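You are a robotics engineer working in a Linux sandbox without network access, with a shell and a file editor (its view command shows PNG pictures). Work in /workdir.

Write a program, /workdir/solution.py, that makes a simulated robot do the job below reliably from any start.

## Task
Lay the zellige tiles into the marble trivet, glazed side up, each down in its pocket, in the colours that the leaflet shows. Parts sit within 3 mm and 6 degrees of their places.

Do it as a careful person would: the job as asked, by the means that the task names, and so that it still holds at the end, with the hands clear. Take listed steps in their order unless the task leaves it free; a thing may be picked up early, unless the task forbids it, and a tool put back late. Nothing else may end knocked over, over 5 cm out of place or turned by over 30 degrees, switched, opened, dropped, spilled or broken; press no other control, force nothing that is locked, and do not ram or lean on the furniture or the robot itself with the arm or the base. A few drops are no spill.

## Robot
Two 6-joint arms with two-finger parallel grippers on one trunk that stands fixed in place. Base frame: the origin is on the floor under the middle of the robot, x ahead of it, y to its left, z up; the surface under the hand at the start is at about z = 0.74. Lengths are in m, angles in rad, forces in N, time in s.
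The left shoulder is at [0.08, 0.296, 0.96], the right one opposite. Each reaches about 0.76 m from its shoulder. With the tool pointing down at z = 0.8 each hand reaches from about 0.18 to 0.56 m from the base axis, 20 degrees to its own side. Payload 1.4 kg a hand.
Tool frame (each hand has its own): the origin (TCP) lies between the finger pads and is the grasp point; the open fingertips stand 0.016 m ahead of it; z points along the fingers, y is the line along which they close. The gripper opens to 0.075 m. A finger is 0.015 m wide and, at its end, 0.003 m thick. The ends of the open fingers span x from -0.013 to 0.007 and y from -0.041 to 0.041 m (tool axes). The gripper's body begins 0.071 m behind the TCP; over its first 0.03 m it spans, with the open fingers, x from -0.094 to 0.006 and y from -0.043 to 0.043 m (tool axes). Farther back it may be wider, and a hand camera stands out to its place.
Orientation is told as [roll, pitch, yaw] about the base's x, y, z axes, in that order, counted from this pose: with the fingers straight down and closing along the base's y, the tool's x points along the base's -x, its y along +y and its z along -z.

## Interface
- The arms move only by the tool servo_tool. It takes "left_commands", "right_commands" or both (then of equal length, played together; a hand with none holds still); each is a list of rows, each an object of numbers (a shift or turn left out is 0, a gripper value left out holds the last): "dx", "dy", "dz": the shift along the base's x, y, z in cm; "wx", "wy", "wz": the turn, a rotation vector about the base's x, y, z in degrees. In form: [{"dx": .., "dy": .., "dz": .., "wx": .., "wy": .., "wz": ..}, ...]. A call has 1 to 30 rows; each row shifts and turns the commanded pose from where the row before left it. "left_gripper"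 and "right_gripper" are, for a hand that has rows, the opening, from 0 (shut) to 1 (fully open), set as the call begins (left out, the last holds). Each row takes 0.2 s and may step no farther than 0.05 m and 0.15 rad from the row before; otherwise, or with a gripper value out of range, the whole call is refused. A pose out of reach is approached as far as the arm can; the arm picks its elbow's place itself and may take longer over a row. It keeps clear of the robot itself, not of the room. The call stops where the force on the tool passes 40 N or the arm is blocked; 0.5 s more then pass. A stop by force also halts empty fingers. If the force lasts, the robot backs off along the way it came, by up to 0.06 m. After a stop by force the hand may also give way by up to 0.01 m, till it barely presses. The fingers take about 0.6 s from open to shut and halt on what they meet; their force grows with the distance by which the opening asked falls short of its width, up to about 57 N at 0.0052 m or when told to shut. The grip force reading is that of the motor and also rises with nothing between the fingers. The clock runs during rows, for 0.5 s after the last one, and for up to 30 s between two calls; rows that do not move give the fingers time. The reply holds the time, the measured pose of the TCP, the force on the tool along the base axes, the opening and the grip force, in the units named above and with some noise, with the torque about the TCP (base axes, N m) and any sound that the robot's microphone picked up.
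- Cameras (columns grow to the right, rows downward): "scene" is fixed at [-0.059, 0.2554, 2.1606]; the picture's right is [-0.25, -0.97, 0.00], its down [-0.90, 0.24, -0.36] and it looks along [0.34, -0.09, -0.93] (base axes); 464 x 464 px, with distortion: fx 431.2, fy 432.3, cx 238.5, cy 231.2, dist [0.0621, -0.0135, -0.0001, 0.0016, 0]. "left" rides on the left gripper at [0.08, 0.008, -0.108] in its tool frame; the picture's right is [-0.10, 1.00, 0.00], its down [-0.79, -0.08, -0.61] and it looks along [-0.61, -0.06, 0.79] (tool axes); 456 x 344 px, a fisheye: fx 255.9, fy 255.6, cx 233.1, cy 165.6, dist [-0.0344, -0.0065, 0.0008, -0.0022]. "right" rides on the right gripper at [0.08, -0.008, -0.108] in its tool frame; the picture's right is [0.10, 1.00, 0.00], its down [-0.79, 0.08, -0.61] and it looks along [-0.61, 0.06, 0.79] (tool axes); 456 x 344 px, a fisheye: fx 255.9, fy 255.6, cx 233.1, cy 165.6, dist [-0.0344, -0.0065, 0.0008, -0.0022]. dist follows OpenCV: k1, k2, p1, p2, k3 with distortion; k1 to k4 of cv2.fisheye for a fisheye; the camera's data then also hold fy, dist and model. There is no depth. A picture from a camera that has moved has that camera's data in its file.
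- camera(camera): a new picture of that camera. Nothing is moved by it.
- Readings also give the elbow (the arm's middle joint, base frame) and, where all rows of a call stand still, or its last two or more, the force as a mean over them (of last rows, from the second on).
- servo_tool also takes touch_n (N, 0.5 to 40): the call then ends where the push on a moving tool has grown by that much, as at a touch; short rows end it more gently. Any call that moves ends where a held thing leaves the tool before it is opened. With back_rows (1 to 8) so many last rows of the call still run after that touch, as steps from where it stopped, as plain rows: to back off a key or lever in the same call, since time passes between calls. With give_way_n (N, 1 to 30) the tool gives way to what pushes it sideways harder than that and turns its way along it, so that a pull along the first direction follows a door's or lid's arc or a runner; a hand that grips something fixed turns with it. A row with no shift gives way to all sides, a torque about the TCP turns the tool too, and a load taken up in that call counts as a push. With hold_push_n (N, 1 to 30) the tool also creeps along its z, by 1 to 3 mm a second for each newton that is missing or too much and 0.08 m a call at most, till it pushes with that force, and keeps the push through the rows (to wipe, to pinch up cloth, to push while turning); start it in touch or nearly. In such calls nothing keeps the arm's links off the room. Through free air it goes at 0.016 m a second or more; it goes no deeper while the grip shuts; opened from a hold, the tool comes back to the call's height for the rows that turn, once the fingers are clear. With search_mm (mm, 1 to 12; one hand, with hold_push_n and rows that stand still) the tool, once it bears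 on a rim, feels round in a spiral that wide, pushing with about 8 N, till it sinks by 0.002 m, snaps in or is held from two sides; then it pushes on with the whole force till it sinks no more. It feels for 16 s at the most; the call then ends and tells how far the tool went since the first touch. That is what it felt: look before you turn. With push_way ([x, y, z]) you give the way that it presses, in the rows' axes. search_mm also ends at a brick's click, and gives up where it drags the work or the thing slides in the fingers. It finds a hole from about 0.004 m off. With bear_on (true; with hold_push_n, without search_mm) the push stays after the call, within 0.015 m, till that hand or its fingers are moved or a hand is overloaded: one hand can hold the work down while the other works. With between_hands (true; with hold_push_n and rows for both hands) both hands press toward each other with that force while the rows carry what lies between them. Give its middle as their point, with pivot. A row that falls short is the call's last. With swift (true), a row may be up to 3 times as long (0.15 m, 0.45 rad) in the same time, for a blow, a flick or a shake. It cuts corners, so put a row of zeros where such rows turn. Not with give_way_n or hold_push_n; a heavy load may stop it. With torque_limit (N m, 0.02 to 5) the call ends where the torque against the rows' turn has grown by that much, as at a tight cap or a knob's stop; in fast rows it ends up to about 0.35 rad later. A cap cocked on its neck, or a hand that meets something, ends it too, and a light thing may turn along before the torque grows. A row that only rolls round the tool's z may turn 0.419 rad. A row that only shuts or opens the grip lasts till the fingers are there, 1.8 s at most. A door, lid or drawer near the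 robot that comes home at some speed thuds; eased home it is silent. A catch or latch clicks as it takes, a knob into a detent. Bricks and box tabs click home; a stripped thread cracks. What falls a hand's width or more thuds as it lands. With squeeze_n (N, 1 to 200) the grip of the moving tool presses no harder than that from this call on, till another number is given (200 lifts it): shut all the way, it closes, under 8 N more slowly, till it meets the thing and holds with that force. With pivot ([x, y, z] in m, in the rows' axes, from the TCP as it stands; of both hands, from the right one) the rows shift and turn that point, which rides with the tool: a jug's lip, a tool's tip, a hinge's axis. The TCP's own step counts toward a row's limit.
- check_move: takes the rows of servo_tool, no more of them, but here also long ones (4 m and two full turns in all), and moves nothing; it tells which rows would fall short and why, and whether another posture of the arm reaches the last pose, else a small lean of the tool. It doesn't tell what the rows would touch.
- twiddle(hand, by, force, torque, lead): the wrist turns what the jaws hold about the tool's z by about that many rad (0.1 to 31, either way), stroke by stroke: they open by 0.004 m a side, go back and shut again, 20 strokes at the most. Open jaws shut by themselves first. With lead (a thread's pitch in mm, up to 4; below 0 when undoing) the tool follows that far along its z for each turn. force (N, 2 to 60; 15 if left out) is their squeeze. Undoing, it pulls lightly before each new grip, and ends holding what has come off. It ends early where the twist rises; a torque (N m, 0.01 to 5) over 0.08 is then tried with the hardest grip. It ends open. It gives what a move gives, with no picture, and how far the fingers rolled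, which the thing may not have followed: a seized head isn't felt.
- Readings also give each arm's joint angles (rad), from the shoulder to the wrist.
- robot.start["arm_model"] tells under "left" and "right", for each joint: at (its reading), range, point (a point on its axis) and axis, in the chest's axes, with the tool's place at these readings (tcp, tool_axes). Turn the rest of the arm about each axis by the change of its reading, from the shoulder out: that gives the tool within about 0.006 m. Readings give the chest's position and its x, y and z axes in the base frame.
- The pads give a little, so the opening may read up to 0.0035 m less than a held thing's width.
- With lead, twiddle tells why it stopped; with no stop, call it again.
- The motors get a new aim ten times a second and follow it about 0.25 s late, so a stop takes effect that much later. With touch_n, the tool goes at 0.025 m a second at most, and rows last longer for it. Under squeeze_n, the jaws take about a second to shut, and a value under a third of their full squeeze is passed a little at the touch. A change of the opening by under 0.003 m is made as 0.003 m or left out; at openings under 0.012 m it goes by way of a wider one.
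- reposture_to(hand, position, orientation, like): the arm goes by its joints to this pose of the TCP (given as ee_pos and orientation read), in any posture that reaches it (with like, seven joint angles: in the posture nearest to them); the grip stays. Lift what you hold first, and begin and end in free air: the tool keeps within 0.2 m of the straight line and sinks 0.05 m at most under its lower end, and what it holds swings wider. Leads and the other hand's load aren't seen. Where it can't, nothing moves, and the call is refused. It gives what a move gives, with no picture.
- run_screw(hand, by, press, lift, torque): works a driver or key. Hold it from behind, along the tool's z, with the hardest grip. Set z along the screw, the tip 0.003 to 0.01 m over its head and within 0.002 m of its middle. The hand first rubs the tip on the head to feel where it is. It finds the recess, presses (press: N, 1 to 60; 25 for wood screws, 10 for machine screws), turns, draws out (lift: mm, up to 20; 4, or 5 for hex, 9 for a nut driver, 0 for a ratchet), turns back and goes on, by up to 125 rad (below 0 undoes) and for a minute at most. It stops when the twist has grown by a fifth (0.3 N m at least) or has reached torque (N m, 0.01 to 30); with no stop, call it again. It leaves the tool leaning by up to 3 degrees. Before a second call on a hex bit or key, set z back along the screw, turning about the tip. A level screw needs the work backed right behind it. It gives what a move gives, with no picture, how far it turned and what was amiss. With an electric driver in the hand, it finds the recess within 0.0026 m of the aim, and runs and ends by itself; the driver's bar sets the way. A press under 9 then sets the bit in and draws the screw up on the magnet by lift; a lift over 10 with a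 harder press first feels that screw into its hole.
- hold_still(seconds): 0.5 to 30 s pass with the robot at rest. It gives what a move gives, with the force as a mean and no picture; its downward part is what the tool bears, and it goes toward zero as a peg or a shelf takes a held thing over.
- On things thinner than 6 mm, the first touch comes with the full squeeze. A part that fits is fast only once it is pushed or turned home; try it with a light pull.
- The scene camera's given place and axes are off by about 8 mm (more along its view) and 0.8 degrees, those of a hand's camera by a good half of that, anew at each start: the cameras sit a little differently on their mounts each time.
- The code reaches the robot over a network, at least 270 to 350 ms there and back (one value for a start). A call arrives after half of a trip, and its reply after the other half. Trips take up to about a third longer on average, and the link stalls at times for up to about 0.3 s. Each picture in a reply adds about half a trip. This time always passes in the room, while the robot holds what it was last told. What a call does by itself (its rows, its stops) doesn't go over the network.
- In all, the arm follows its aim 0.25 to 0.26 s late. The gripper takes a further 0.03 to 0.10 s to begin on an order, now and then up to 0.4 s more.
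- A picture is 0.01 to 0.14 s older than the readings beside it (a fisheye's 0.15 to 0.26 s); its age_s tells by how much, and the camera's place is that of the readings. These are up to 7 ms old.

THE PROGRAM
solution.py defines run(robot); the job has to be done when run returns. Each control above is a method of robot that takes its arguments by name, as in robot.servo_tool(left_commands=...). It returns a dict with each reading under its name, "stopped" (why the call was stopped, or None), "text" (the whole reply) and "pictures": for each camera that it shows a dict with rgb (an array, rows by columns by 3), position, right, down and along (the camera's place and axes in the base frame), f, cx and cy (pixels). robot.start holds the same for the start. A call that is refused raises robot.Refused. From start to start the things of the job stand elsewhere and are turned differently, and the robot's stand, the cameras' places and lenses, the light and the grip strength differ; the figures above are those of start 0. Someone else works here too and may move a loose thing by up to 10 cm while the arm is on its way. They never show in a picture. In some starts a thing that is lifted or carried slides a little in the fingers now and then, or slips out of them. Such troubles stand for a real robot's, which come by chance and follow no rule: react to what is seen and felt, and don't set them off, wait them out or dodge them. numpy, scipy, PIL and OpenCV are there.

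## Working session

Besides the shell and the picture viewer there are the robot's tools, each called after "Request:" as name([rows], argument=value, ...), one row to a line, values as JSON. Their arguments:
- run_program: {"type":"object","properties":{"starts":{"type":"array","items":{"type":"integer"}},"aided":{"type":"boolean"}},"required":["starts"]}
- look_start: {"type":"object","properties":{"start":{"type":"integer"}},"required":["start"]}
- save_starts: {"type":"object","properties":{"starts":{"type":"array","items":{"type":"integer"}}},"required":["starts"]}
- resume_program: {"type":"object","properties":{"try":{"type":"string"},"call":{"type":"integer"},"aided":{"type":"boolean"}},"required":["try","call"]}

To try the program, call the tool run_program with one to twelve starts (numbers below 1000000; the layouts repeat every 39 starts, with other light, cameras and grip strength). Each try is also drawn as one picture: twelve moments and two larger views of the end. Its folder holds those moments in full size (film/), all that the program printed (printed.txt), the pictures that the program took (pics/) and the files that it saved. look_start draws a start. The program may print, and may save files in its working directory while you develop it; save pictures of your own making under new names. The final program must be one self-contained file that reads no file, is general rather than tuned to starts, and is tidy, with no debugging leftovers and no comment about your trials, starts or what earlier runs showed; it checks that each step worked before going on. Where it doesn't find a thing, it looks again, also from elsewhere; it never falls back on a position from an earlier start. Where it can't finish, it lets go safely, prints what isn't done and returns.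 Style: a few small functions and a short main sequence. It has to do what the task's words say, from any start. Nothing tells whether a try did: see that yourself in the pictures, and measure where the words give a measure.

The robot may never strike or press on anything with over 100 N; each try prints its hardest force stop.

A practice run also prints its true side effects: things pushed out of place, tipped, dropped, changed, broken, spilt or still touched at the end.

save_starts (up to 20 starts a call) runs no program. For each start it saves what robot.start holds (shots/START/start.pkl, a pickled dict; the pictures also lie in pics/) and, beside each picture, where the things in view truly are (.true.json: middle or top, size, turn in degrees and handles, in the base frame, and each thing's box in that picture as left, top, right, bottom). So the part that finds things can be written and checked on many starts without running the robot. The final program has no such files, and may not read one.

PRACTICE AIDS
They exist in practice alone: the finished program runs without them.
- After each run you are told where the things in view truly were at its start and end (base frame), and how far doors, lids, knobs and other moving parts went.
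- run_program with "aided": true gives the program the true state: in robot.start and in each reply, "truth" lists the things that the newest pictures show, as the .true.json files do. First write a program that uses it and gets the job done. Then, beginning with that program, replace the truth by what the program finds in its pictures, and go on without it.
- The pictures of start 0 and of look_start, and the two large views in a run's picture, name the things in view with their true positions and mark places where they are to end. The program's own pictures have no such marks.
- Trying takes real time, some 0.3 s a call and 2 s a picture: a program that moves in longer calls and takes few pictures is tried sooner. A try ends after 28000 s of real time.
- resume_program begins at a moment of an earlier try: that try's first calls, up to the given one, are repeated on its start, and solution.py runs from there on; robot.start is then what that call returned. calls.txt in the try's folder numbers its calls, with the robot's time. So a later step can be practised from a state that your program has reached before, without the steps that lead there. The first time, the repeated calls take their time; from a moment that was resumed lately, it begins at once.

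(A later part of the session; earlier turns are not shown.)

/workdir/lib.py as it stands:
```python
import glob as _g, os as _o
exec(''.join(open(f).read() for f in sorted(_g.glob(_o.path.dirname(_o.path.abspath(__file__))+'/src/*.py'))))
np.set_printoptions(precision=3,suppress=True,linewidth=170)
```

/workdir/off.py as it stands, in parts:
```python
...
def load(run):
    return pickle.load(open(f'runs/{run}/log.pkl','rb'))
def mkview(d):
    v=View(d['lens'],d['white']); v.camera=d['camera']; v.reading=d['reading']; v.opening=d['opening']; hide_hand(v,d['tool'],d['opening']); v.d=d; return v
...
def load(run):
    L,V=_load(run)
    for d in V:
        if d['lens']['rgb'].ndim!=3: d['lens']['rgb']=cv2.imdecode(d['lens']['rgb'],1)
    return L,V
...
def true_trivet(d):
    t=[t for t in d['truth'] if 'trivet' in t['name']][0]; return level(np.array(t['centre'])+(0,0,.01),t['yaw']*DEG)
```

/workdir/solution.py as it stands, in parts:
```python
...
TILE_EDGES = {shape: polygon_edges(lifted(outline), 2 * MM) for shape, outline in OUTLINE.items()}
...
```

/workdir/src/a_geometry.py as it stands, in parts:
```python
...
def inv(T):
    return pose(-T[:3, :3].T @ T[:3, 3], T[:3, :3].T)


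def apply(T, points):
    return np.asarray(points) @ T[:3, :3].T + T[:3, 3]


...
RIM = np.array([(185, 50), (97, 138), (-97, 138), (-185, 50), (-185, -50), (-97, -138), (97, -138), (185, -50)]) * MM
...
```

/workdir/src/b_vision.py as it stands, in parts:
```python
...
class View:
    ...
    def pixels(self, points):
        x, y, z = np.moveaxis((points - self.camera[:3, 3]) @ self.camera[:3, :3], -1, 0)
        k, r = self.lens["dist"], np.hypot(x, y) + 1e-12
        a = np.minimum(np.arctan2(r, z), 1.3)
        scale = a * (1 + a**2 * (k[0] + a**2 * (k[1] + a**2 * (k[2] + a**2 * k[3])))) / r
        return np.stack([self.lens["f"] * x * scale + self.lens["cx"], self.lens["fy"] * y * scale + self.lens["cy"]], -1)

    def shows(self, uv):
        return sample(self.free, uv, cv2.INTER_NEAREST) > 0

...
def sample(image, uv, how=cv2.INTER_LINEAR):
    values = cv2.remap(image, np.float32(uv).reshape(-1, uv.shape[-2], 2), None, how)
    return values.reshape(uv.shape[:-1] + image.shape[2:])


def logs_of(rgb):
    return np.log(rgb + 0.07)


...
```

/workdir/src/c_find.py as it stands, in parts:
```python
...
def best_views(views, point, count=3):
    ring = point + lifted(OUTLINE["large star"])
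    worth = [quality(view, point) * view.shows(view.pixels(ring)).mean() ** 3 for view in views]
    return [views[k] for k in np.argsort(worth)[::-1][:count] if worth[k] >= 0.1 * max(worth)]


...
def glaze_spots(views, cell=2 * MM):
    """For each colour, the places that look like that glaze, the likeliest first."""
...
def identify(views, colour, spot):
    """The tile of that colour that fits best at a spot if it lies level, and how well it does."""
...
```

```bash
cd /workdir && cat > sv2.py <<'E'
from off import *
S=pickle.load(open('surv.pkl','rb')); rows={}
def margin(logs,colour):
    r,g,b=np.moveaxis(logs,-1,0)
    return {"red": np.minimum(r - g - 0.5, b - g + 0.45), "blue": np.minimum(b - r - 0.25, b - g),"green": np.minimum(g - r - 0.22, g - b), "yellow": np.minimum(g - b - 0.55, g - r + 0.5)}[colour]
for run,ds in S.items():
    vs=[mkview(d) for d in ds]; sp=glaze_spots(vs); W=true_trivet(ds[0]); TR=[t for t in ds[-1]['truth'] if 'tile' in t['name']]
    for c,spots in sp.items():
        n={'red':3}.get(c,4); cand=[]
        for s in spots:
            on=cv2.pointPolygonTest(np.float32(RIM),apply(inv(W),s)[:2].tolist(),False)>0
            bv=best_views(vs,s); tile,sh=identify(bv,c,s); e=TILE_EDGES[tile.shape]; F=[]
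            for v in bv:
                ui,uo=v.pixels(apply(tile.pose,np.r_[e[:,0]*.8,e[:,0]*.45])),v.pixels(apply(tile.pose,e[:,0]+e[:,2]*.010))
                if v.shows(ui).mean()<.7 or v.shows(uo).mean()<.5: continue
                li,lo=logs_of(sample(v.rgb,ui))[v.shows(ui)],logs_of(sample(v.rgb,uo))[v.shows(uo)]
                F.append(np.percentile(lo[:,0],60)-np.percentile(li[:,0],75) if c=='black' else (margin(li,c)>0).mean()-(margin(lo,c)>0).mean())
            cand.append((max(F,default=0),sh,on,s))
        cand.sort(key=lambda r:-r[0]*r[1])
        rows.setdefault(c,[]).append(' '.join(('|| ' if i==n else '')+f"{'T' if on else ''}{f*100:.0f}/{sh*100:.0f}"+(f"({s[0]:.2f},{s[1]:.2f})" if i==n else '') for i,(f,sh,on,s) in enumerate(cand[:n+3])))
for c in rows: print(c); print('\n'.join('  '+r for r in rows[c]))
E
python3 sv2.py
```

```text
red
  100/85 100/85 100/69 || 20/30(0.61,0.18) 23/17
  100/97 100/78 100/67 || 40/36(0.68,0.63) 24/36
  100/99 100/83 100/75 || 21/19(0.69,0.47) 19/18
  100/99 100/95 100/74 || 20/22(0.63,0.40) 0/72
  100/88 100/75 100/66 || 41/39(0.75,0.63) 23/34 19/21
  100/84 100/78 100/68 || 43/17(0.75,0.35) 21/30
  100/88 100/77 100/67 || 42/22(0.73,0.32) 27/26 0/31
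  100/94 100/77 100/70 || 30/28(0.68,0.36) 16/36 22/21
  100/76 100/63 85/39 || 42/39(0.72,0.63) 25/38 15/40
blue
  100/99 100/86 100/76 100/72 || 37/35(0.50,0.55) 19/29 11/48
  100/100 100/96 100/96 100/84 || 38/35(0.54,0.74) 30/32 8/37
  100/99 100/92 100/84 100/70 || 35/20(0.48,0.71) 18/35 26/21
  100/99 100/97 100/78 100/61 || 15/39(0.63,0.42) 13/36 18/16
  100/99 100/85 100/80 100/75 || 43/32(0.59,0.74) 14/44 18/27
  100/98 100/93 100/80 100/74 || 62/40(0.50,0.65) 18/46 9/48
  100/89 100/80 100/63 100/59 || 37/43(0.53,0.57) 16/47 12/46
  100/99 100/96 100/96 100/96 || 25/35(0.71,0.35) 4/49 4/43
  100/91 100/87 100/86 100/81 || 46/35(0.55,0.74) 26/54 27/30
green
  100/99 100/93 100/72 100/69 || 43/35(0.35,0.73) 5/37 0/88
  100/95 100/92 100/79 100/76 || 14/36(0.64,0.51) 6/41 4/38
  100/97 100/90 100/89 100/78 || 18/36(0.63,0.39) 8/19 1/20
  100/88 100/78 100/75 100/74 || 74/29(0.41,0.74) 23/32 15/18
  100/93 100/91 100/77 100/72 || 13/27(0.68,0.38) 7/43 1/36
  100/90 88/82 100/69 100/66 || 15/41(0.69,0.17) 13/34 22/18
  100/97 100/94 100/73 100/69 || 47/35(0.36,0.74) 42/24 18/30
  100/92 100/91 100/86 100/82 || 73/35(0.41,0.74) 22/34 16/33
  100/93 100/79 100/77 100/70 || 25/49(0.68,0.50) 14/31 4/40
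yellow
  100/94 100/90 100/87 100/85 || 18/50(0.65,0.18)
  100/99 100/88 100/84 100/80 || 16/49(0.77,0.54) 18/40 11/47
  100/100 100/91 94/83 100/46
  100/84 100/84 100/82 100/69 || 15/46(0.64,0.43) 18/23
  100/97 85/97 100/80 100/80 || 21/42(0.72,0.51) 16/35 12/43
  100/95 100/94 100/87 100/81
  100/90 100/89 100/81 100/68 || 0/73(0.73,0.16)
  100/99 100/90 100/77 69/42 || 12/32(0.69,0.39)
  100/99 100/98 100/89 100/84 || 24/61(0.70,0.51) 17/51 14/50
black
  128/84 106/83 120/71 91/72 || T68/86(0.49,-0.17) 103/46 T49/86
  121/100 127/83 116/87 114/86 || T71/84(0.41,0.11) T50/89 T60/72
  111/93 105/85 88/99 97/72 || T80/71(0.49,0.13) 107/51 T57/77
  113/85 84/91 103/73 T56/82 || T50/79(0.46,-0.05) T53/73 T52/73
  128/98 95/84 97/78 93/75 || T59/93(0.67,0.04) T54/98 T61/86
  110/100 123/89 110/95 112/79 || 98/43(0.57,-0.54) T53/79 T52/76
  131/89 103/87 98/85 112/67 || 102/44(0.53,-0.37) T54/82 T52/82
  122/84 118/86 100/93 83/92 || T55/80(0.61,0.05) T56/75 T53/74
  113/100 118/92 108/81 125/65 || 116/53(0.52,-0.15) T65/91 T60/88
```

```bash
cd /workdir && ls && wc -l src/*.py dev.py && cat mk.sh && cat src/a_geometry.py
```

```text
base.py
cal.pkl
cal.py
cal2.py
cal3.py
cal4.py
cal5.pkl
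cal5.py
cal6.py
cal7.py
cal8.pkl
cal8.py
cal9.py
cam.py
cem.py
cl1.py
cl2.py
cl3.py
cl4.py
cl5.py
cl6.py
close.pkl
collect.py
dev.py
e.py
fitfing.py
fitgeo.py
kin.py
lens.py
lib.py
mk.sh
mos.py
mv1.py
mv2.py
off.py
old
pics
reach2.py
runs
shots
solution.py
src
start0
surv.pkl
sv1.py
sv2.py
t1.py
tt.py
v
  166 src/a_geometry.py
  171 src/b_vision.py
  151 src/c_find.py
  214 src/d_arm.py
   70 src/e_plan.py
  270 src/f_job.py
   62 dev.py
 1104 total
cd /workdir; cat src/*.py dev.py > solution.py; python3 -c "import ast;ast.parse(open('solution.py').read())"; python3 -m pyflakes solution.py 2>/dev/null; true
"""Lays the zellige tiles into the marble trivet, step by step as the leaflet shows."""
import itertools

import cv2
import numpy as np
from scipy.optimize import least_squares
from scipy.spatial.transform import Rotation

MM = 1e-3
DEG = np.pi / 180


# ---------------------------------------------------------------- poses (4 x 4 matrices)

def pose(position=(0, 0, 0), turn=(0, 0, 0)):
    """A pose from a position and a rotation vector or matrix."""
    T = np.eye(4)
    T[:3, :3] = turn if np.shape(turn) == (3, 3) else cv2.Rodrigues(np.array(turn, float))[0]
    T[:3, 3] = position
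    return T


def level(position, yaw):
    return pose(position, (0, 0, yaw))


def inv(T):
    return pose(-T[:3, :3].T @ T[:3, 3], T[:3, :3].T)


def apply(T, points):
    return np.asarray(points) @ T[:3, :3].T + T[:3, 3]


def shifted(T, x=0.0, y=0.0, z=0.0):
    return pose((x, y, z)) @ T


def stepped(T, step):
    """T shifted by step[:3] and turned about its origin by step[3:], both in the outer axes."""
    return pose(T[:3, 3] + step[:3], pose(turn=step[3:])[:3, :3] @ T[:3, :3])


def step_to(A, B):
    return np.r_[B[:3, 3] - A[:3, 3], Rotation.from_matrix(B[:3, :3] @ A[:3, :3].T).as_rotvec()]


def yaw_of(T):
    return np.arctan2(T[1, 0], T[0, 0])


def tilt_of(T):
    return np.arccos(np.clip(T[2, 2], -1, 1))


def apart(A, B):
    return np.hypot(*(A[:2, 3] - B[:2, 3]))


def wrap(angle, period=2 * np.pi):
    return (angle + period / 2) % period - period / 2


DOWN = pose(turn=np.diag([-1.0, 1.0, -1.0]))


def tool_pose(position, yaw=0.0, lean=0.0, side=0.0):
    """Fingers down; they lean forward about the closing line and sideways across it."""
    return level(position, yaw) @ pose(turn=(0, -lean, 0)) @ pose(turn=(side, 0, 0)) @ DOWN


# ---------------------------------------------------------------- the arm's links

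UPPER_ARM, FOREARM, FOREARM_BEND = 0.264, np.hypot(0.245, 0.06), np.arctan2(0.06, 0.245)
WRIST, TCP_AHEAD, TCP_ASIDE = 0.074, 0.1663, 0.044


def joints_for(side, T):
    """Joint angles (in one sense for both arms) for a tool pose, and the reach left over in m."""
    centre = T[:3, 3] - TCP_AHEAD * T[:3, 2] - TCP_ASIDE * T[:3, 0] - (0.06, 0.3 * side, 0.96)
    swing = np.arctan2(centre[1], centre[0])
    c, s = np.cos(swing), np.sin(swing)
    x, _, z = (np.array([[c, s, 0], [-s, c, 0], [0, 0, 1]]) @ T[:3, :3]).T
    pitch = np.arctan2(z[0], z[2]) % (2 * np.pi)
    out = np.hypot(centre[0], centre[1]) - 0.02 - WRIST * np.sin(pitch)
    up = centre[2] - WRIST * np.cos(pitch)
    span = np.hypot(out, up)
    elbow = np.arccos(np.clip((span**2 - UPPER_ARM**2 - FOREARM**2) / (2 * UPPER_ARM * FOREARM), -1, 1))
    shoulder = np.arctan2(out, up) - np.arctan2(FOREARM * np.sin(elbow), UPPER_ARM + FOREARM * np.cos(elbow))
    elbow += FOREARM_BEND
    c, s = np.cos(pitch), np.sin(pitch)
    roll = np.arctan2(x[1] * (s * z[0] + c * z[2]) - z[1] * (s * x[0] + c * x[2]), c * x[0] - s * x[2])
    angles = np.array([swing, shoulder, elbow, pitch - shoulder - elbow, np.arcsin(np.clip(z[1], -1, 1)), roll])
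    return angles, UPPER_ARM + FOREARM - span


def tool_for(side, q):
    T = level((0.06, 0.3 * side, 0.96), q[0]) @ pose((0.02, 0, 0), (0, q[1], 0))
    T = T @ pose((0, 0, UPPER_ARM), (0, q[2], 0)) @ pose((-0.06, 0, 0.245), (0, q[3], 0))
    return T @ pose((0, 0, WRIST), (-q[4], 0, 0)) @ pose(turn=(0, 0, q[5])) @ pose((TCP_ASIDE, 0, TCP_AHEAD))


# ---------------------------------------------------------------- the trivet and its tiles

TABLE_Z, TRIVET_Z = 0.74, 0.76
THICK, PROUD = 17 * MM, 9.5 * MM  # a tile's height, and how far it stands out when it is laid
FLANK, TAPER = 9.3 * MM, 2 * MM  # the height of its glazed side, and how far the clay foot below that draws in


def star(tip):
    angles = np.arange(16) * np.pi / 8
    return np.c_[np.cos(angles), np.sin(angles)] * np.tile([tip, 0.7654 * tip], 8)[:, None]


def grown(polygon, by):
    """An anticlockwise polygon with each side moved outward."""
    along = np.roll(polygon, -1, 0) - polygon
    out = along[:, ::-1] * (1, -1) / np.linalg.norm(along, axis=1)[:, None]
    before = np.roll(out, 1, 0)
    return polygon + by * (out + before) / (1 + (out * before).sum(1))[:, None]


def lifted(polygon, z=0.0):
    return np.c_[polygon, np.full(len(polygon), z)]


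OUTLINE = {"large star": star(27 * MM), "small star": star(20 * MM),
           "petal": np.array([(34, 0), (16, 15), (-16, 15), (-34, 0), (-16, -15), (16, -15)]) * MM,
           "diamond": np.array([(27, 0), (0, 17), (-27, 0), (0, -17)]) * MM}
SYMMETRY = {"large star": np.pi / 4, "small star": np.pi / 4, "petal": np.pi, "diamond": np.pi}
RIM = np.array([(185, 50), (97, 138), (-97, 138), (-185, 50), (-185, -50), (-97, -138), (97, -138), (185, -50)]) * MM

# The leaflet's steps: shape, colour, and the pockets' distance from the middle and angles from the long axis.
LEAFLET = [("large star", "red", 0.0, [0]),
           ("petal", "blue", 64 * MM, [22.5, 112.5, 202.5, 292.5]),
           ("petal", "green", 64 * MM, [67.5, 157.5, 247.5, 337.5]),
           ("diamond", "yellow", 99 * MM, [0, 90, 180, 270]),
           ("diamond", "black", 99 * MM, [45, 135, 225, 315]),
           ("small star", "red", 154 * MM, [0, 180])]


class Tile:
    """Its pose is that of the middle of its glazed face, with x along its length."""

    def __init__(self, shape, colour, T):
        self.shape, self.colour, self.pose = shape, colour, T
        self.kind, self.studied = (shape, colour), False


class Pocket:
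    """Its seat is the pose of its tile in the frame of the trivet's top."""

    def __init__(self, shape, colour, radius, angle):
        self.shape, self.colour, self.kind, self.filled = shape, colour, (shape, colour), False
        self.name = f"{colour} {shape} at {angle} degrees"
        self.seat = level((0, 0, PROUD), angle * DEG) @ pose((radius, 0, 0))
        self.outline = apply(self.seat, lifted(grown(OUTLINE[shape], 0.42 * MM), -PROUD))


def alike(shape, T):
    """All poses in which a tile looks as it does at T."""
    return [T @ level((0, 0, 0), yaw) for yaw in np.arange(0, 6.2, SYMMETRY[shape])]


def all_pockets():
    return [Pocket(shape, colour, radius, a) for shape, colour, radius, angles in LEAFLET for a in angles]
```

```bash
cd /workdir && cat src/b_vision.py src/c_find.py
```

```text
# ---------------------------------------------------------------- pictures and edge fitting

class View:
    """One picture, with the pose of its camera."""

    def __init__(self, picture, white=(255, 255, 255)):
        self.lens = picture
        rgb = cv2.GaussianBlur(np.asarray(picture["rgb"], np.float32), (0, 0), 0.6)
        self.rgb, self.grey = rgb / np.float32(white), rgb.mean(2)
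        u, _, v = np.linalg.svd(np.array([picture["right"], picture["down"], picture["along"]], float).T)
        self.camera = pose(picture["position"], u @ v)
        self.free = np.zeros(self.grey.shape, np.uint8)
        self.free[2:-2, 2:-2] = 1

    def pixels(self, points):
        x, y, z = np.moveaxis((points - self.camera[:3, 3]) @ self.camera[:3, :3], -1, 0)
        k, r = self.lens["dist"], np.hypot(x, y) + 1e-12
        a = np.minimum(np.arctan2(r, z), 1.3)
        scale = a * (1 + a**2 * (k[0] + a**2 * (k[1] + a**2 * (k[2] + a**2 * k[3])))) / r
        return np.stack([self.lens["f"] * x * scale + self.lens["cx"], self.lens["fy"] * y * scale + self.lens["cy"]], -1)

    def shows(self, uv):
        return sample(self.free, uv, cv2.INTER_NEAREST) > 0

    def hide(self, corners):
        """Marks the pixels that a convex body covers."""
        cv2.fillConvexPoly(self.free, cv2.convexHull(np.round(16 * self.pixels(corners)).astype(np.int32)), 0, shift=4)

    def from_above(self, image, points):
        """The image laid out on a grid of points, and which of them it shows."""
        uv = self.pixels(points)
        return sample(image, uv), self.shows(uv)


def sample(image, uv, how=cv2.INTER_LINEAR):
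    values = cv2.remap(image, np.float32(uv).reshape(-1, uv.shape[-2], 2), None, how)
    return values.reshape(uv.shape[:-1] + image.shape[2:])


def logs_of(rgb):
    return np.log(rgb + 0.07)


def edge_points(start, end, outward, spacing):
    """Rows of point, direction and outward direction along a straight edge."""
    start, end = np.asarray(start, float), np.asarray(end, float)
    length = np.linalg.norm(end - start)
    return [(p, (end - start) / length, outward) for p in np.linspace(start, end, max(3, int(length / spacing) + 2))[1:-1]]


def polygon_edges(polygon, spacing):
    return np.array([row for a, b in zip(polygon, np.roll(polygon, -1, 0))
                     for row in edge_points(a, b, np.cross(b - a, (0, 0, 1)) / np.linalg.norm(b - a), spacing)])


def edges_in_picture(view, edges, T):
    """Pixels and outward normals of the edges of a thing at pose T."""
    uv, ahead, outside = (view.pixels(apply(T, edges[:, 0] + 1e-4 * d)) for d in (0, edges[:, 1], edges[:, 2]))
    normal = (ahead - uv)[:, ::-1] * (1, -1)
    normal *= (np.sign((normal * (outside - uv)).sum(1)) / np.linalg.norm(normal, axis=1))[:, None]
    return uv, normal


def across(uv, normal, reach):
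    """Pixels in half steps along each normal, a little beyond reach to either side."""
    return uv[..., None, :] + normal[:, None] * np.arange(-reach - 1, reach + 1.01, 0.5)[:, None]


def peak(rise, reach):
    """Where each row of rises, taken across an edge, has its peak; and how high that is."""
    best = rise[:, 1:-1].argmax(1) + 1
    a, b, c = (rise[np.arange(len(rise)), best + k] for k in (-1, 0, 1))
    offset = (best - 1) / 2 - reach + 0.25 * (a - c) / np.minimum(a - 2 * b + c, -1e-6)
    return offset.clip(-reach - 1, reach + 1), np.where((b >= a) & (b >= c), b, 0)


def match_edges(view, edges, T, reach):
    """Points at which the picture brightens outward within reach, with pixels and normals; and how many are in view."""
    uv, normal = edges_in_picture(view, edges, T)
    visible = view.shows(uv + 2 * normal) & view.shows(uv - 2 * normal)
    grey = sample(view.grey, across(uv, normal, reach))
    offset, rise = peak(grey[:, 2:] - grey[:, :-2], reach)
    found = visible & (rise > 3)
    return view, edges[found, 0], (uv + normal * offset[:, None])[found], normal[found], visible.sum()


def fit_edges(match, T, reaches, prior=lambda T: []):
    """Refines a pose on the edges that match(T, reach) finds; prior(T) gives further residuals.

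    Returns the pose and the share of the edges in view that fit."""
    for reach in reaches:
        matches = match(T, reach)
        count = sum(len(points) for _, points, *_ in matches)
        if count < 10:
            return T, 0.0

        def misses(T):
            return np.concatenate([((view.pixels(apply(T, points)) - goal) * normal).sum(1)
                                   for view, points, goal, normal, _ in matches] + [prior(T)])

        miss = misses(T)
        slopes = np.array([misses(stepped(T, d)) - miss for d in 1e-5 * np.eye(6)]).T / 1e-5
        step = np.zeros(6)
        for _ in range(4):
            weight = 1 / (1 + ((miss + slopes @ step) / (0.25 * reach)) ** 2)
            weight[count:] = 1
            step = -np.linalg.solve(slopes.T * weight @ slopes + np.eye(6), slopes.T * weight @ miss)
        T = stepped(T, step)
    return T, np.sum(1 / (1 + (misses(T)[:count] / (0.55 * reach)) ** 4)) / sum(shown for *_, shown in matches)


def near_to(T, shift, turn):
    """A prior that keeps a pose near T: so much shift or turn (base axes) counts as one pixel."""
    scale = np.r_[np.broadcast_to(shift, 3), np.broadcast_to(turn, 3)]
    return lambda P: step_to(T, P) / scale


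def upright(T, height):
    """A prior that keeps the tilt of T, and its height more or less."""
    return near_to(T, (5 * MM, 5 * MM, height), (0.05 * DEG, 0.05 * DEG, 10 * DEG))


# ---------------------------------------------------------------- the hand in its own camera

def nominal_mount(side):
    along = np.array([-0.6096, -0.0592 * side, 0.7905])
    right = np.cross(along, (0, 0, 1))
    right /= np.linalg.norm(right)
    return pose((0.08, 0.008 * side, -0.108), np.array([right, np.cross(along, right), along]).T)


FINGER_BACK = np.array([(7.35, 2.6, 11.7), (8.2, 6.55, -14.2), (8.7, 18.5, -44.3)]) * MM
FINGER_PAD = np.array([(-21.2, 0.26, -4.3), (-52.0, 2.2, -39.3)]) * MM
FINGER_END = np.array([(6.7, 0.2, 14.7), (6.7, 2.2, 14.7)]) * MM


def finger_edges(opening):
    rows = (edge_points(*FINGER_BACK[:2], (0, 1, 0), 3 * MM) + edge_points(*FINGER_BACK[1:], (0, 1, 0), 2 * MM)
            + edge_points(*FINGER_PAD, (0, -1, 0), 2.5 * MM) + edge_points(*FINGER_END, (0, 0, 1), 0.5 * MM))
    edges = np.array(rows)
    edges[:, 0, 1] += opening / 2
    return np.r_[edges, edges * (1, -1, 1)]


def find_mount(view, side, opening):
    """The camera's true pose on the hand, from the outline of the fingers; and how well that fits."""
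    edges, tool = finger_edges(opening), view.camera @ inv(nominal_mount(side))
    _, normal = edges_in_picture(view, edges, tool)
    steps = np.arange(-14, 14.1) * MM
    shifts = np.array(list(itertools.product(steps[2:-2], steps[2:-2], steps[::2]))) @ view.camera[:3, :3].T
    uv = view.pixels(apply(tool, edges[:, 0]) + shifts[:, None])
    contrast = np.log((sample(view.grey, uv + 2 * normal) + 10) / (sample(view.grey, uv - 2 * normal) + 10))
    guess = shifted(tool, *shifts[contrast.clip(-0.5, 0.7).mean(1).argmax()])
    tool, share = fit_edges(lambda T, reach: [match_edges(view, edges, T, reach)], guess, (3, 2, 1.5, 1.5),
                            near_to(tool, 1, DEG))
    return inv(tool) @ view.camera, share


def hide_hand(view, tool, opening):
    finger = np.array([(8, -0.7, 16), (8, 3.4, 16), (-7, -0.7, 16), (-7, 3.4, 16), (8.5, 7.3, -14), (-30, 0, -14)]) * MM
    root = np.array([(8.5, 7.3, -14), (-30, 0, -14), (8.5, 0, -14), (9, 22, -44), (-58, 1.5, -44), (9, 1, -44)]) * MM
    base = np.array([(9, 22, -44), (-58, 1.5, -44), (9, 1, -44), (9, 30, -62), (9, 0, -62), (-80, 2, -62)]) * MM
    parts = [(part + (0, opening / 2, 0)) * (1, s, 1) for part in (finger, root, base) for s in (1, -1)]
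    parts.append(np.array([(x, y, z) for x in (9, -90) for y in np.linspace(-48, 48, 7) for z in (-62, -90)]) * MM)
    parts.append(np.array([(x, y, z) for x in (9, -5) for y in np.linspace(-55, 55, 7) for z in (-55, -62)]) * MM)
    for part in parts:
        view.hide(apply(tool, part))
    rows, columns = np.indices(view.free.shape)
    view.free[(np.hypot(columns - view.lens["cx"], rows - view.lens["cy"]) > 0.97 * view.lens["f"]) | (rows > 290)] = 0


# ---------------------------------------------------------------- finding tiles

WORKTOP = (0.18, 0.78, -0.72, 0.74)
TILE_EDGES = {shape: polygon_edges(lifted(grown(outline, -0.4 * MM)), 2.5 * MM) for shape, outline in OUTLINE.items()}
# For each glaze, the mix of log red, green and blue that is lower on it than around it.
CONTRAST = {"red": (-1, 1, 0), "blue": (1, 0, -1), "green": (1, -1, 0), "yellow": (0, -1, 1), "black": (1, 0, 0)}


def match_tile(view, tile, T, reach, foot=True):
    """As match_edges. A side that faces the camera shows three lines (top, end of the flank, foot), found together."""
    edges = TILE_EDGES[tile.shape]
    uv, normal = edges_in_picture(view, edges, T)
    flank = edges[:, 0] - (0, 0, FLANK)
    rings = np.array([edges[:, 0], flank, edges[:, 0] - TAPER * edges[:, 2] - (0, 0, THICK) if foot else flank])
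    lines = uv + normal * np.maximum.accumulate(((view.pixels(apply(T, rings)) - uv) * normal).sum(2))[..., None]
    along = 1.5 * normal[:, None, ::-1] * (1, -1)
    rgb = sum(sample(view.rgb, across(lines, normal, reach) + k * along) for k in (-1, 0, 1)) / 3
    contrast = logs_of(rgb) @ CONTRAST[tile.colour]
    rise = np.linalg.norm(rgb[:, :, 2:] - rgb[:, :, :-2], axis=3) + (contrast[..., 2:] - contrast[..., :-2]) / 2
    offset, height = peak(np.sqrt(rise.clip(0)).mean(0), reach)
    lines += normal * offset[:, None]
    inside, *outside = logs_of(sample(view.rgb, lines + normal * np.array([-2, 2, 2])[:, None, None])) @ CONTRAST[tile.colour]
    visible = view.shows(uv - 2 * normal) & view.shows(lines[2] + normal * (2 - offset[:, None]))
    found = visible & (height > 0.15) & (np.max(outside, 0) > inside + 0.1)
    return view, edges[found, 0], lines[0, found], normal[found], visible.sum()


def fit_tile(views, tile, T, reaches, prior, foot=True):
    """A tile's pose near T, and how well it fits."""
    return fit_edges(lambda T, reach: [match_tile(view, tile, T, reach, foot) for view in views], T, reaches, prior)


def best_fit(fits):
    return max(fits, key=lambda fit: fit[1])


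def tilted_fit(view, tile):
    """The pose of a tile, which may lean on something, from one slanting view; and how well it fits."""
    guess = level(tile.pose[:3, 3], yaw_of(tile.pose))
    flat, share = fit_tile([view], tile, guess, (12, 8, 5, 3, 2), upright(guess, 3 * MM))
    fits = [(flat, share + 0.06)]
    for tilt, way in itertools.product((13 * DEG, 28 * DEG), np.arange(0, 360, 60) * DEG):
        guess = stepped(flat, np.array([0, 0, 0, tilt * np.cos(way), tilt * np.sin(way), 0]))
        guess, _ = fit_tile([view], tile, guess, (8, 5), near_to(guess, 3 * MM, (DEG, DEG, 10 * DEG)))
        fits.append(fit_tile([view], tile, guess, (4, 3, 2), near_to(guess, 3 * MM, 10 * DEG)))
    return best_fit(fit for fit in fits if fit[0] is flat or 5 * DEG < tilt_of(fit[0]) < 45 * DEG)


def quality(view, points):
    """How much a view tells about level things at these points: most when they are near and right below."""
    rays = view.camera[:3, 3] - points
    length = np.linalg.norm(rays, axis=-1)
    return np.maximum(rays[..., 2] / length - 0.5, 0) / length**2


def best_views(views, point, count=3):
    ring = point + lifted(OUTLINE["large star"])
    worth = [quality(view, point) * view.shows(view.pixels(ring)).mean() ** 3 for view in views]
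    return [views[k] for k in np.argsort(worth)[::-1][:count] if worth[k] >= 0.1 * max(worth)]


def worktop_grid(cell):
    x, y = np.meshgrid(np.arange(*WORKTOP[:2], cell), np.arange(*WORKTOP[2:], cell), indexing="ij")
    return np.stack([x, y, np.full_like(x, TRIVET_Z)], -1)


def glaze_spots(views, cell=2 * MM):
    """For each colour, the places that look like that glaze, the likeliest first."""
    grid, total, maps = worktop_grid(cell), 1e-3, dict.fromkeys(CONTRAST, 0)
    for view in views:
        logs, shown = view.from_above(logs_of(view.rgb), grid)
        r, g, b = np.moveaxis(logs, -1, 0)
        around = cv2.morphologyEx(np.where(shown, r, -3), cv2.MORPH_CLOSE, np.ones((25, 25)))
        margins = {"red": np.minimum(r - g - 0.5, b - g + 0.45), "blue": np.minimum(b - r - 0.25, b - g),
                   "green": np.minimum(g - r - 0.22, g - b), "yellow": np.minimum(g - b - 0.55, g - r + 0.5),
                   "black": np.minimum(around - r - 0.55, 0.3 - np.ptp(logs, axis=2))}
        weight = shown * quality(view, grid)
        total = total + weight
        for colour, margin in margins.items():
            maps[colour] = maps[colour] + weight * np.clip(0.5 + margin / 0.2, 0, 1)
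    spots = {}
    for colour, summed in maps.items():
        seen = cv2.GaussianBlur(summed / total, (0, 0), 8 * MM / cell)
        peaks = (seen > 0.2) & (seen == cv2.dilate(seen, np.ones((17, 17))))
        spots[colour] = grid[peaks][np.argsort(-seen[peaks])]
    return spots


def identify(views, colour, spot):
    """The tile of that colour that fits best at a spot if it lies level, and how well it does."""
    fits = []
    for shape in [shape for shape, glaze, _, _ in LEAFLET if glaze == colour]:
        for yaw in np.arange(0, SYMMETRY[shape] - 0.01, 22.5 * DEG):
            tile = Tile(shape, colour, level(spot, yaw))
            tile.pose, share = fit_tile(views, tile, tile.pose, (8, 5, 3), upright(tile.pose, 0.5 * MM))
            fits.append((tile, share))
    tile = best_fit(fits)[0]
    tile.pose, share = fit_tile(views, tile, tile.pose, (4, 3), upright(tile.pose, MM))
    return tile, share


# ---------------------------------------------------------------- finding the trivet

POCKET_EDGES = [polygon_edges(pocket.outline, 4 * MM) for pocket in all_pockets()]
RIM_EDGES = polygon_edges(lifted(RIM), 8 * MM) * np.array([1, 1, -1])[:, None]


def fit_trivet(views, T, pockets, reaches, prior=lambda T: []):
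    """The trivet's pose from its rim, its empty pockets and the tiles that lie in it."""
    rims = np.concatenate([RIM_EDGES] + [edges for edges, pocket in zip(POCKET_EDGES, pockets) if not pocket.filled])

    def laid(view, pocket, T, reach):
        _, points, goal, normal, shown = match_tile(view, pocket, T @ pocket.seat, reach, foot=False)
        return view, apply(pocket.seat, points[::2]), goal[::2], normal[::2], shown / 2

    def match(T, reach):
        return [match_edges(view, rims, T, reach) for view in views] + [
            laid(view, pocket, T, reach) for view in views for pocket in pockets if pocket.filled]

    return fit_edges(match, T, reaches, prior)


def trivet_guesses(view, cell=2.5 * MM):
    """Poses at which the pattern of pockets, darker than the marble, matches the picture best."""
    grid = worktop_grid(cell)
    grey, shown = view.from_above(np.log(view.grey + 10), grid)
    shown = shown.astype(np.float32)
    mean = cv2.GaussianBlur(grey * shown, (0, 0), 6) / (cv2.GaussianBlur(shown, (0, 0), 6) + 1e-6)
    dark, half, found = np.clip(mean - grey, -0.2, 0.2) * shown, 72, []
    for yaw in np.arange(0, 45, 3) * DEG:
        pattern = np.zeros((2 * half + 1, 2 * half + 1), np.float32)
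        for pocket in all_pockets()[:17]:
            corners = apply(level((0, 0, 0), yaw), pocket.outline)[:, 1::-1] / cell + half
            cv2.fillPoly(pattern, [np.round(16 * corners).astype(np.int32)], 1, shift=4)
        score = cv2.filter2D(dark, -1, pattern - cv2.GaussianBlur(pattern, (0, 0), 6), borderType=cv2.BORDER_CONSTANT)
        found.append((level(grid.reshape(-1, 3)[score.argmax()], yaw), score.max()))
    return [best_fit(found)[0] @ level((0, 0, 0), k * np.pi / 4) for k in range(4)]


def find_trivet(view, pockets):
    """The trivet's pose and how well it fits, with no guess given."""
    return best_fit(fit_trivet([view], guess, pockets, (7, 5, 4, 3, 2, 1.5)) for guess in trivet_guesses(view))


def offset_in(view, pocket, trivet):
    """How far from its seat a pocket's tile shows in a view (of no matter how far away); infinite if it does not."""
    seat = trivet @ pocket.seat
    T, share = fit_tile([view], pocket, seat, (6, 4, 2.5, 2), upright(seat, 0.05 * MM), foot=False)
    return apart(T, seat) + 0.02 * abs(wrap(yaw_of(T) - yaw_of(seat))) if share > 0.5 else np.inf
```

```bash
cd /workdir && cat src/d_arm.py src/e_plan.py
```

```text
# ---------------------------------------------------------------- moving the arms

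FULL_OPENING = 75 * MM
LOWEST = np.array([-2.0, -1.5, 0.55, -1.47, -1.47, -1.98])
HIGHEST = np.array([2.0, 2.0, 2.95, 1.47, 1.47, 1.98])
TIP = np.array([0, 0, 16 * MM])
TRAVEL_Z = 0.805  # of the fingertips
CAMERA_BOX = np.array(list(itertools.product((0.06, 0.1), (-0.03, 0.03), (-0.125, -0.1))))
BODY_BOX = np.array(list(itertools.product((-0.094, 0.006), (-0.055, 0.055), (-0.15, -0.071))))


class Trouble(Exception):
    """A step did not go as it should."""


def as_row(step):
    return dict(zip(("dx", "dy", "dz", "wx", "wy", "wz"), np.r_[step[:3] * 100, step[3:] / DEG].tolist()))


def lowest(tool):
    """The height of the lowest point of the hand, or of a tile in it."""
    return apply(tool, np.r_[CAMERA_BOX, TIP + lifted(OUTLINE["petal"], 8 * MM)])[:, 2].min()


def footing(side, errors):
    """The shift and tilt of an arm's foot."""
    foot = np.array([0.06, 0.3 * side, 0.96])
    return pose(foot + errors[6:9], (*errors[9:11], 0)) @ pose(-foot)


def true_tool(side, reading, errors):
    """The tool's true pose, given the offsets of the six joints and of the arm's foot."""
    return footing(side, errors) @ tool_for(side, joints_for(side, reading)[0] + errors[:6])


class Arm:
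    """One arm. Its poses are true ones; only what is read from and told to the robot is in the motors' terms."""

    def __init__(self, robot, name):
        self.robot, self.name, self.side = robot, name, 1 if name == "left" else -1
        self.errors = np.r_[np.zeros(9), 0.2 * DEG * self.side, -0.85 * DEG]
        self.mount, self.white = nominal_mount(self.side), np.full(3, 255.0)
        self.parked = tool_pose((0.28, 0.38 * self.side, 0.94))
        self.read(robot.start)
        self.told = self.reading

    def read(self, reply):
        turn = Rotation.from_euler("xyz", reply[self.name + "_orientation"]).as_matrix()
        self.reading = pose(reply[self.name + "_ee_pos"], turn) @ DOWN
        self.opening = reply[self.name + "_width"]
        self.reply = reply

    @property
    def tool(self):
        return true_tool(self.side, self.reading, self.errors)

    @property
    def aim(self):
        return true_tool(self.side, self.told, self.errors)

    def joints(self, T):
        angles, spare = joints_for(self.side, inv(footing(self.side, self.errors)) @ T)
        return angles - self.errors[:6], spare

    def reaches(self, T):
        angles, spare = self.joints(T)
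        return spare > 0 and (angles > LOWEST).all() and (angles < HIGHEST).all()

    def in_motor_terms(self, T):
        return tool_for(self.side, np.clip(self.joints(T)[0], LOWEST - (0, 0, 0.15, 0.04, 0.04, 0.05), HIGHEST + 0.04))

    def reset(self, T):
        """Goes to a pose whatever the arm was told before."""
        self.told = self.in_motor_terms(T)
        angles = Rotation.from_matrix((self.told @ DOWN)[:3, :3]).as_euler("xyz")
        self.read(self.robot.reposture_to(hand=self.name, position=self.told[:3, 3].tolist(), orientation=angles.tolist()))

    def line(self, T, pace=30 * MM):
        aim = self.aim
        step = step_to(aim, T)
        count = int(max(np.linalg.norm(step[:3]) / pace, np.linalg.norm(step[3:]) / 0.12)) + 1
        return [stepped(aim, step * (k + 1) / count) for k in range(count)]

    def arc(self, T):
        """A way on which the joints turn evenly, but which neither sags nor swings out to the back."""
        aim = self.aim
        start, end = joints_for(self.side, aim)[0], joints_for(self.side, T)[0]
        count = int(max(abs(end - start).sum() / 0.13, 1.3 * len(self.line(T))))
        path = []
        for s in np.arange(1, count + 1) / count:
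            P = tool_for(self.side, (1 - s) * start + s * end)
            back = (1 - s) * aim[0, 3] + s * T[0, 3] - min(0.05, apart(aim, T) / 4) * np.sin(np.pi * s)
            low = (1 - s) * lowest(aim) + s * lowest(T)
            path.append(shifted(P, x=min(0, max(back, 0.42) - P[0, 3]), z=max(0, low - lowest(P))))
        return path

    def follow(self, path, rest=0, **options):
        for k in range(0, max(len(path), 1), 24):
            play({self: path[k:k + 24]}, rest * (k + 24 >= len(path)), **options)

    def steer(self, T, rest=1, **options):
        """A short move that makes up for how far the tool stands off its aim."""
        self.follow(self.line(stepped(self.aim, step_to(self.tool, T)), 8 * MM), rest, **options)

    def home_in(self, T, tolerance):
        for _ in range(5):
            self.steer(T)
            if np.linalg.norm(step_to(self.tool, T)[:3]) < tolerance:
                break

    def rise(self, height=TRAVEL_Z, **options):
        """Goes straight up till the fingertips are at that height."""
        tool = self.tool
        self.follow(self.line(shifted(tool, z=max(0, height - apply(tool, TIP)[2])), 15 * MM), **options)

    def travel(self, T, rest=4, **options):
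        """Goes to a pose over the top of whatever lies on the table."""
        if apply(self.tool, TIP)[2] < TRAVEL_Z - 8 * MM:
            self.rise()
        above = shifted(T, z=max(0, TRAVEL_Z - apply(T, TIP)[2]))
        self.follow(self.arc(above) + [shifted(T, z=(above - T)[2, 3] * s) for s in (0.5, 0)], rest, **options)
        if np.linalg.norm(step_to(self.tool, T)[:3]) > 20 * MM:
            raise Trouble(f"the {self.name} hand did not get where it was sent")

    def park(self):
        if apart(self.aim, self.parked) > 0.02:
            self.travel(self.parked, rest=0)

    def look(self):
        view = View(self.robot.camera(camera=self.name)["pictures"][self.name], self.white)
        view.camera, view.reading, view.opening = self.tool @ self.mount, self.reading, self.opening
        hide_hand(view, self.tool, self.opening)
        return view


def play(paths, rest=0, opening=None, **options):
    """Runs paths of equal length, one for each arm, and lets the arms settle for some rows."""
    for arm, path in paths.items():
        poses = [arm.told] + [arm.in_motor_terms(T) for T in path]
        options[arm.name + "_commands"] = [as_row(step_to(a, b)) for a, b in zip(poses, poses[1:])] + [{"dx": 0.0}] * rest
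        if opening is not None:
            options[arm.name + "_gripper"] = float(np.clip(opening / FULL_OPENING, 0, 1))
        arm.told = poses[-1]
    reply = arm.robot.servo_tool(**options)
    for arm in paths:
        arm.read(reply)
        if reply["stopped"]:
            arm.told = arm.reading
    if reply["stopped"]:
        raise Trouble(reply["stopped"])


# ---------------------------------------------------------------- calibrating on the trivet

def viewpoints(arm, spot, count):
    """Reachable poses, as unlike each other as can be, from which the camera sees a spot."""
    ahead = np.arctan2(spot[1] - 0.3 * arm.side, spot[0] - 0.06)
    poses = [level((*spot[:2], z), ahead + turn * DEG) @ pose((-back, 0, 0)) @ tool_pose((0, 0, 0), aside * DEG, lean * DEG)
             for z in (0.85, 0.9) for back in (0.03, 0.08, 0.14, 0.2) for turn in (0, -35, 35, -70, 70)
             for aside in (0, -25, 25) for lean in (0, 15, 30)]
    seen = [apply(inv(T @ arm.mount), spot) for T in poses]
    poses = [T for T, (x, y, z) in zip(poses, seen) if -0.5 < y / z < 0 and abs(x / z) < 0.45 and arm.reaches(T)]
    angles = np.array([arm.joints(T)[0] for T in poses])
    chosen = [0] * bool(poses)
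    while 0 < len(chosen) < min(count, len(poses)):
        chosen.append(np.linalg.norm(angles[:, None] - angles[chosen], axis=2).min(1).argmax())
    return [poses[k] for k in sorted(chosen, key=lambda k: angles[k, 5])]


def calibrate(sightings, trivet):
    """Sets the arms' errors so that all sightings (reading, trivet's pose from the tool) agree; returns its pose."""
    usual = np.array([np.r_[arm.errors, 0, 0] for arm in sightings])
    spread = np.array([2 * DEG] * 6 + [6 * MM, 6 * MM, 3 * MM] + [0.3 * DEG] * 2 + [0.4 * DEG] * 2)

    def unpack(p):
        return level((*p[:2], TRIVET_Z), p[2]), zip(sightings, usual + p[3:].reshape(usual.shape) * spread)

    def misses(p):
        T, arms = unpack(p)
        found = [step_to(T, true_tool(arm.side, reading, e) @ pose(turn=(*e[11:], 0)) @ seen)
                 for arm, e in arms for reading, seen in sightings[arm]]
        return np.r_[np.ravel(np.divide(found, [MM] * 3 + [0.15 * DEG] * 3)), p[3:]]

    fit = least_squares(misses, np.r_[trivet[:2, 3], yaw_of(trivet), np.zeros(usual.size)], loss="soft_l1", f_scale=2)
    if np.percentile(abs(fit.fun), 95) > 4:
        raise Trouble("the views of the trivet do not agree")
    trivet, arms = unpack(fit.x)
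    for arm, e in arms:
        arm.errors, arm.mount = e[:11], pose(turn=(*e[11:], 0)) @ arm.mount
    return trivet


def study_trivet(arm, trivet):
    """Looks at the trivet from several sides: finds the camera's mount and white, and returns the sightings."""
    views = []
    for T in viewpoints(arm, trivet[:3, 3], 6):
        arm.travel(T, rest=5, opening=45 * MM)
        views.append(arm.look())
    mounts = sorted((find_mount(view, arm.side, view.opening) for view in views), key=lambda fit: -fit[1])[:3]
    arm.mount = stepped(arm.mount, np.median([step_to(arm.mount, mount) for mount, _ in mounts], 0))
    sightings, whites = [], []
    for view in views:
        T, share = find_trivet(view, all_pockets())
        T = T @ level((0, 0, 0), np.pi * round((yaw_of(trivet) - yaw_of(T)) / np.pi))
        if share > 0.65 and abs(wrap(yaw_of(trivet) - yaw_of(T))) < 15 * DEG:
            sightings.append((view.reading, arm.mount @ inv(view.camera) @ T))
            uv = view.pixels(apply(T, RIM_EDGES[:, 0] * 0.93))
            whites += list(sample(view.rgb, uv)[view.shows(uv)])
    if len(sightings) < 3:
        raise Trouble(f"the {arm.name} hand does not see the trivet well")
    arm.white = arm.white * np.median(whites, 0)
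    return sightings


# ---------------------------------------------------------------- choosing grips

# The ways to hold each shape: the hand's heading on the tile, and the width between the fingers there.
HOLDS = {"petal": [(0, 30 * MM)], "diamond": [(32.2 * DEG, 28.8 * MM), (-32.2 * DEG, 28.8 * MM)],
         "large star": [(22.5 * DEG, 49 * MM)], "small star": [(22.5 * DEG, 37 * MM)]}
LEANS = np.array([0, 10, 20, 27, 34, 40]) * DEG
BITE = 7.5 * MM  # how far the fingers reach down a tile's sides


def tips_at(position, yaw, lean):
    """The tool pose that brings the lowest corners of the fingers down to a point."""
    return level(position, yaw) @ tool_pose(np.array([7, 0, 7]) * MM * np.sin(lean), 0, lean) @ pose(-TIP)


class Grip:
    def __init__(self, arm, heading, width, lean):
        self.arm, self.width, self.lean = arm, width, lean
        self.hold = tips_at((0, 0, -BITE), heading, lean)  # the tool in the tile's frame
        self.cost = (abs(lean - 8 * DEG) / (20 * DEG)) ** 3


def can_work(arm, tool):
    """Whether the arm reaches a pose and the space above it, with its hand clear of the table and the robot."""
    hand = apply(tool, np.r_[CAMERA_BOX, BODY_BOX])
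    return (tool[1, 3] * arm.side > -0.16 and hand[:, 0].min() > 0.14 and hand[:, 2].min() > 0.776
            and arm.reaches(tool) and arm.reaches(shifted(tool, z=0.05)))


def clears_leaflet(tool):
    """The leaflet stands right behind the rearmost tiles and leans back."""
    x, _, z = apply(tool, BODY_BOX).T
    return tool[0, 3] < 0.46 or (x - tool[0, 3] < 0.75 * (z - TABLE_Z) + 10 * MM).all()


def room_for_fingers(tool, width, obstacles):
    """The least gap between the backs of the gripping fingers and any of these points."""
    x, y, z = apply(inv(tool), obstacles).T
    up = TIP[2] - z
    beside = (up > -2 * MM) & (x < 10 * MM) & (x > -9 * MM - 0.8 * up)
    return np.min(abs(y[beside]) - width / 2 - 2.6 * MM - 0.14 * up[beside], initial=1)


def top_points(shape, T):
    return apply(T, np.concatenate([TILE_EDGES[shape][:, 0], 0.6 * TILE_EDGES[shape][::2, 0]]))


def holdings(grip, shape, T, obstacles=None):
    """The looks-alike poses of a tile at T in which this grip works."""
    poses = [P for P in alike(shape, T) if can_work(grip.arm, P @ grip.hold)]
    return poses if obstacles is None else [
        P for P in poses if clears_leaflet(P @ grip.hold) and room_for_fingers(P @ grip.hold, grip.width, obstacles) > 3 * MM]


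def strain(grip, T):
    """How near the arm comes to the ends of its reach and of its wrist's roll."""
    angles = grip.arm.joints(T @ grip.hold)[0]
    return 2 * max(0, 0.8 - angles[2]) + 0.1 * angles[5] ** 2 + 0.3 * angles[4] ** 2


def options(grips, shape, T, obstacles=None):
    """For each grip that works on a tile at T: its cost there and the tile's pose that goes with it."""
    found = {grip: min(((strain(grip, P), P) for P in holdings(grip, shape, T, obstacles)), key=first, default=None)
             for grip in grips}
    return {grip: option for grip, option in found.items() if option}


def first(row):
    return row[0]
```

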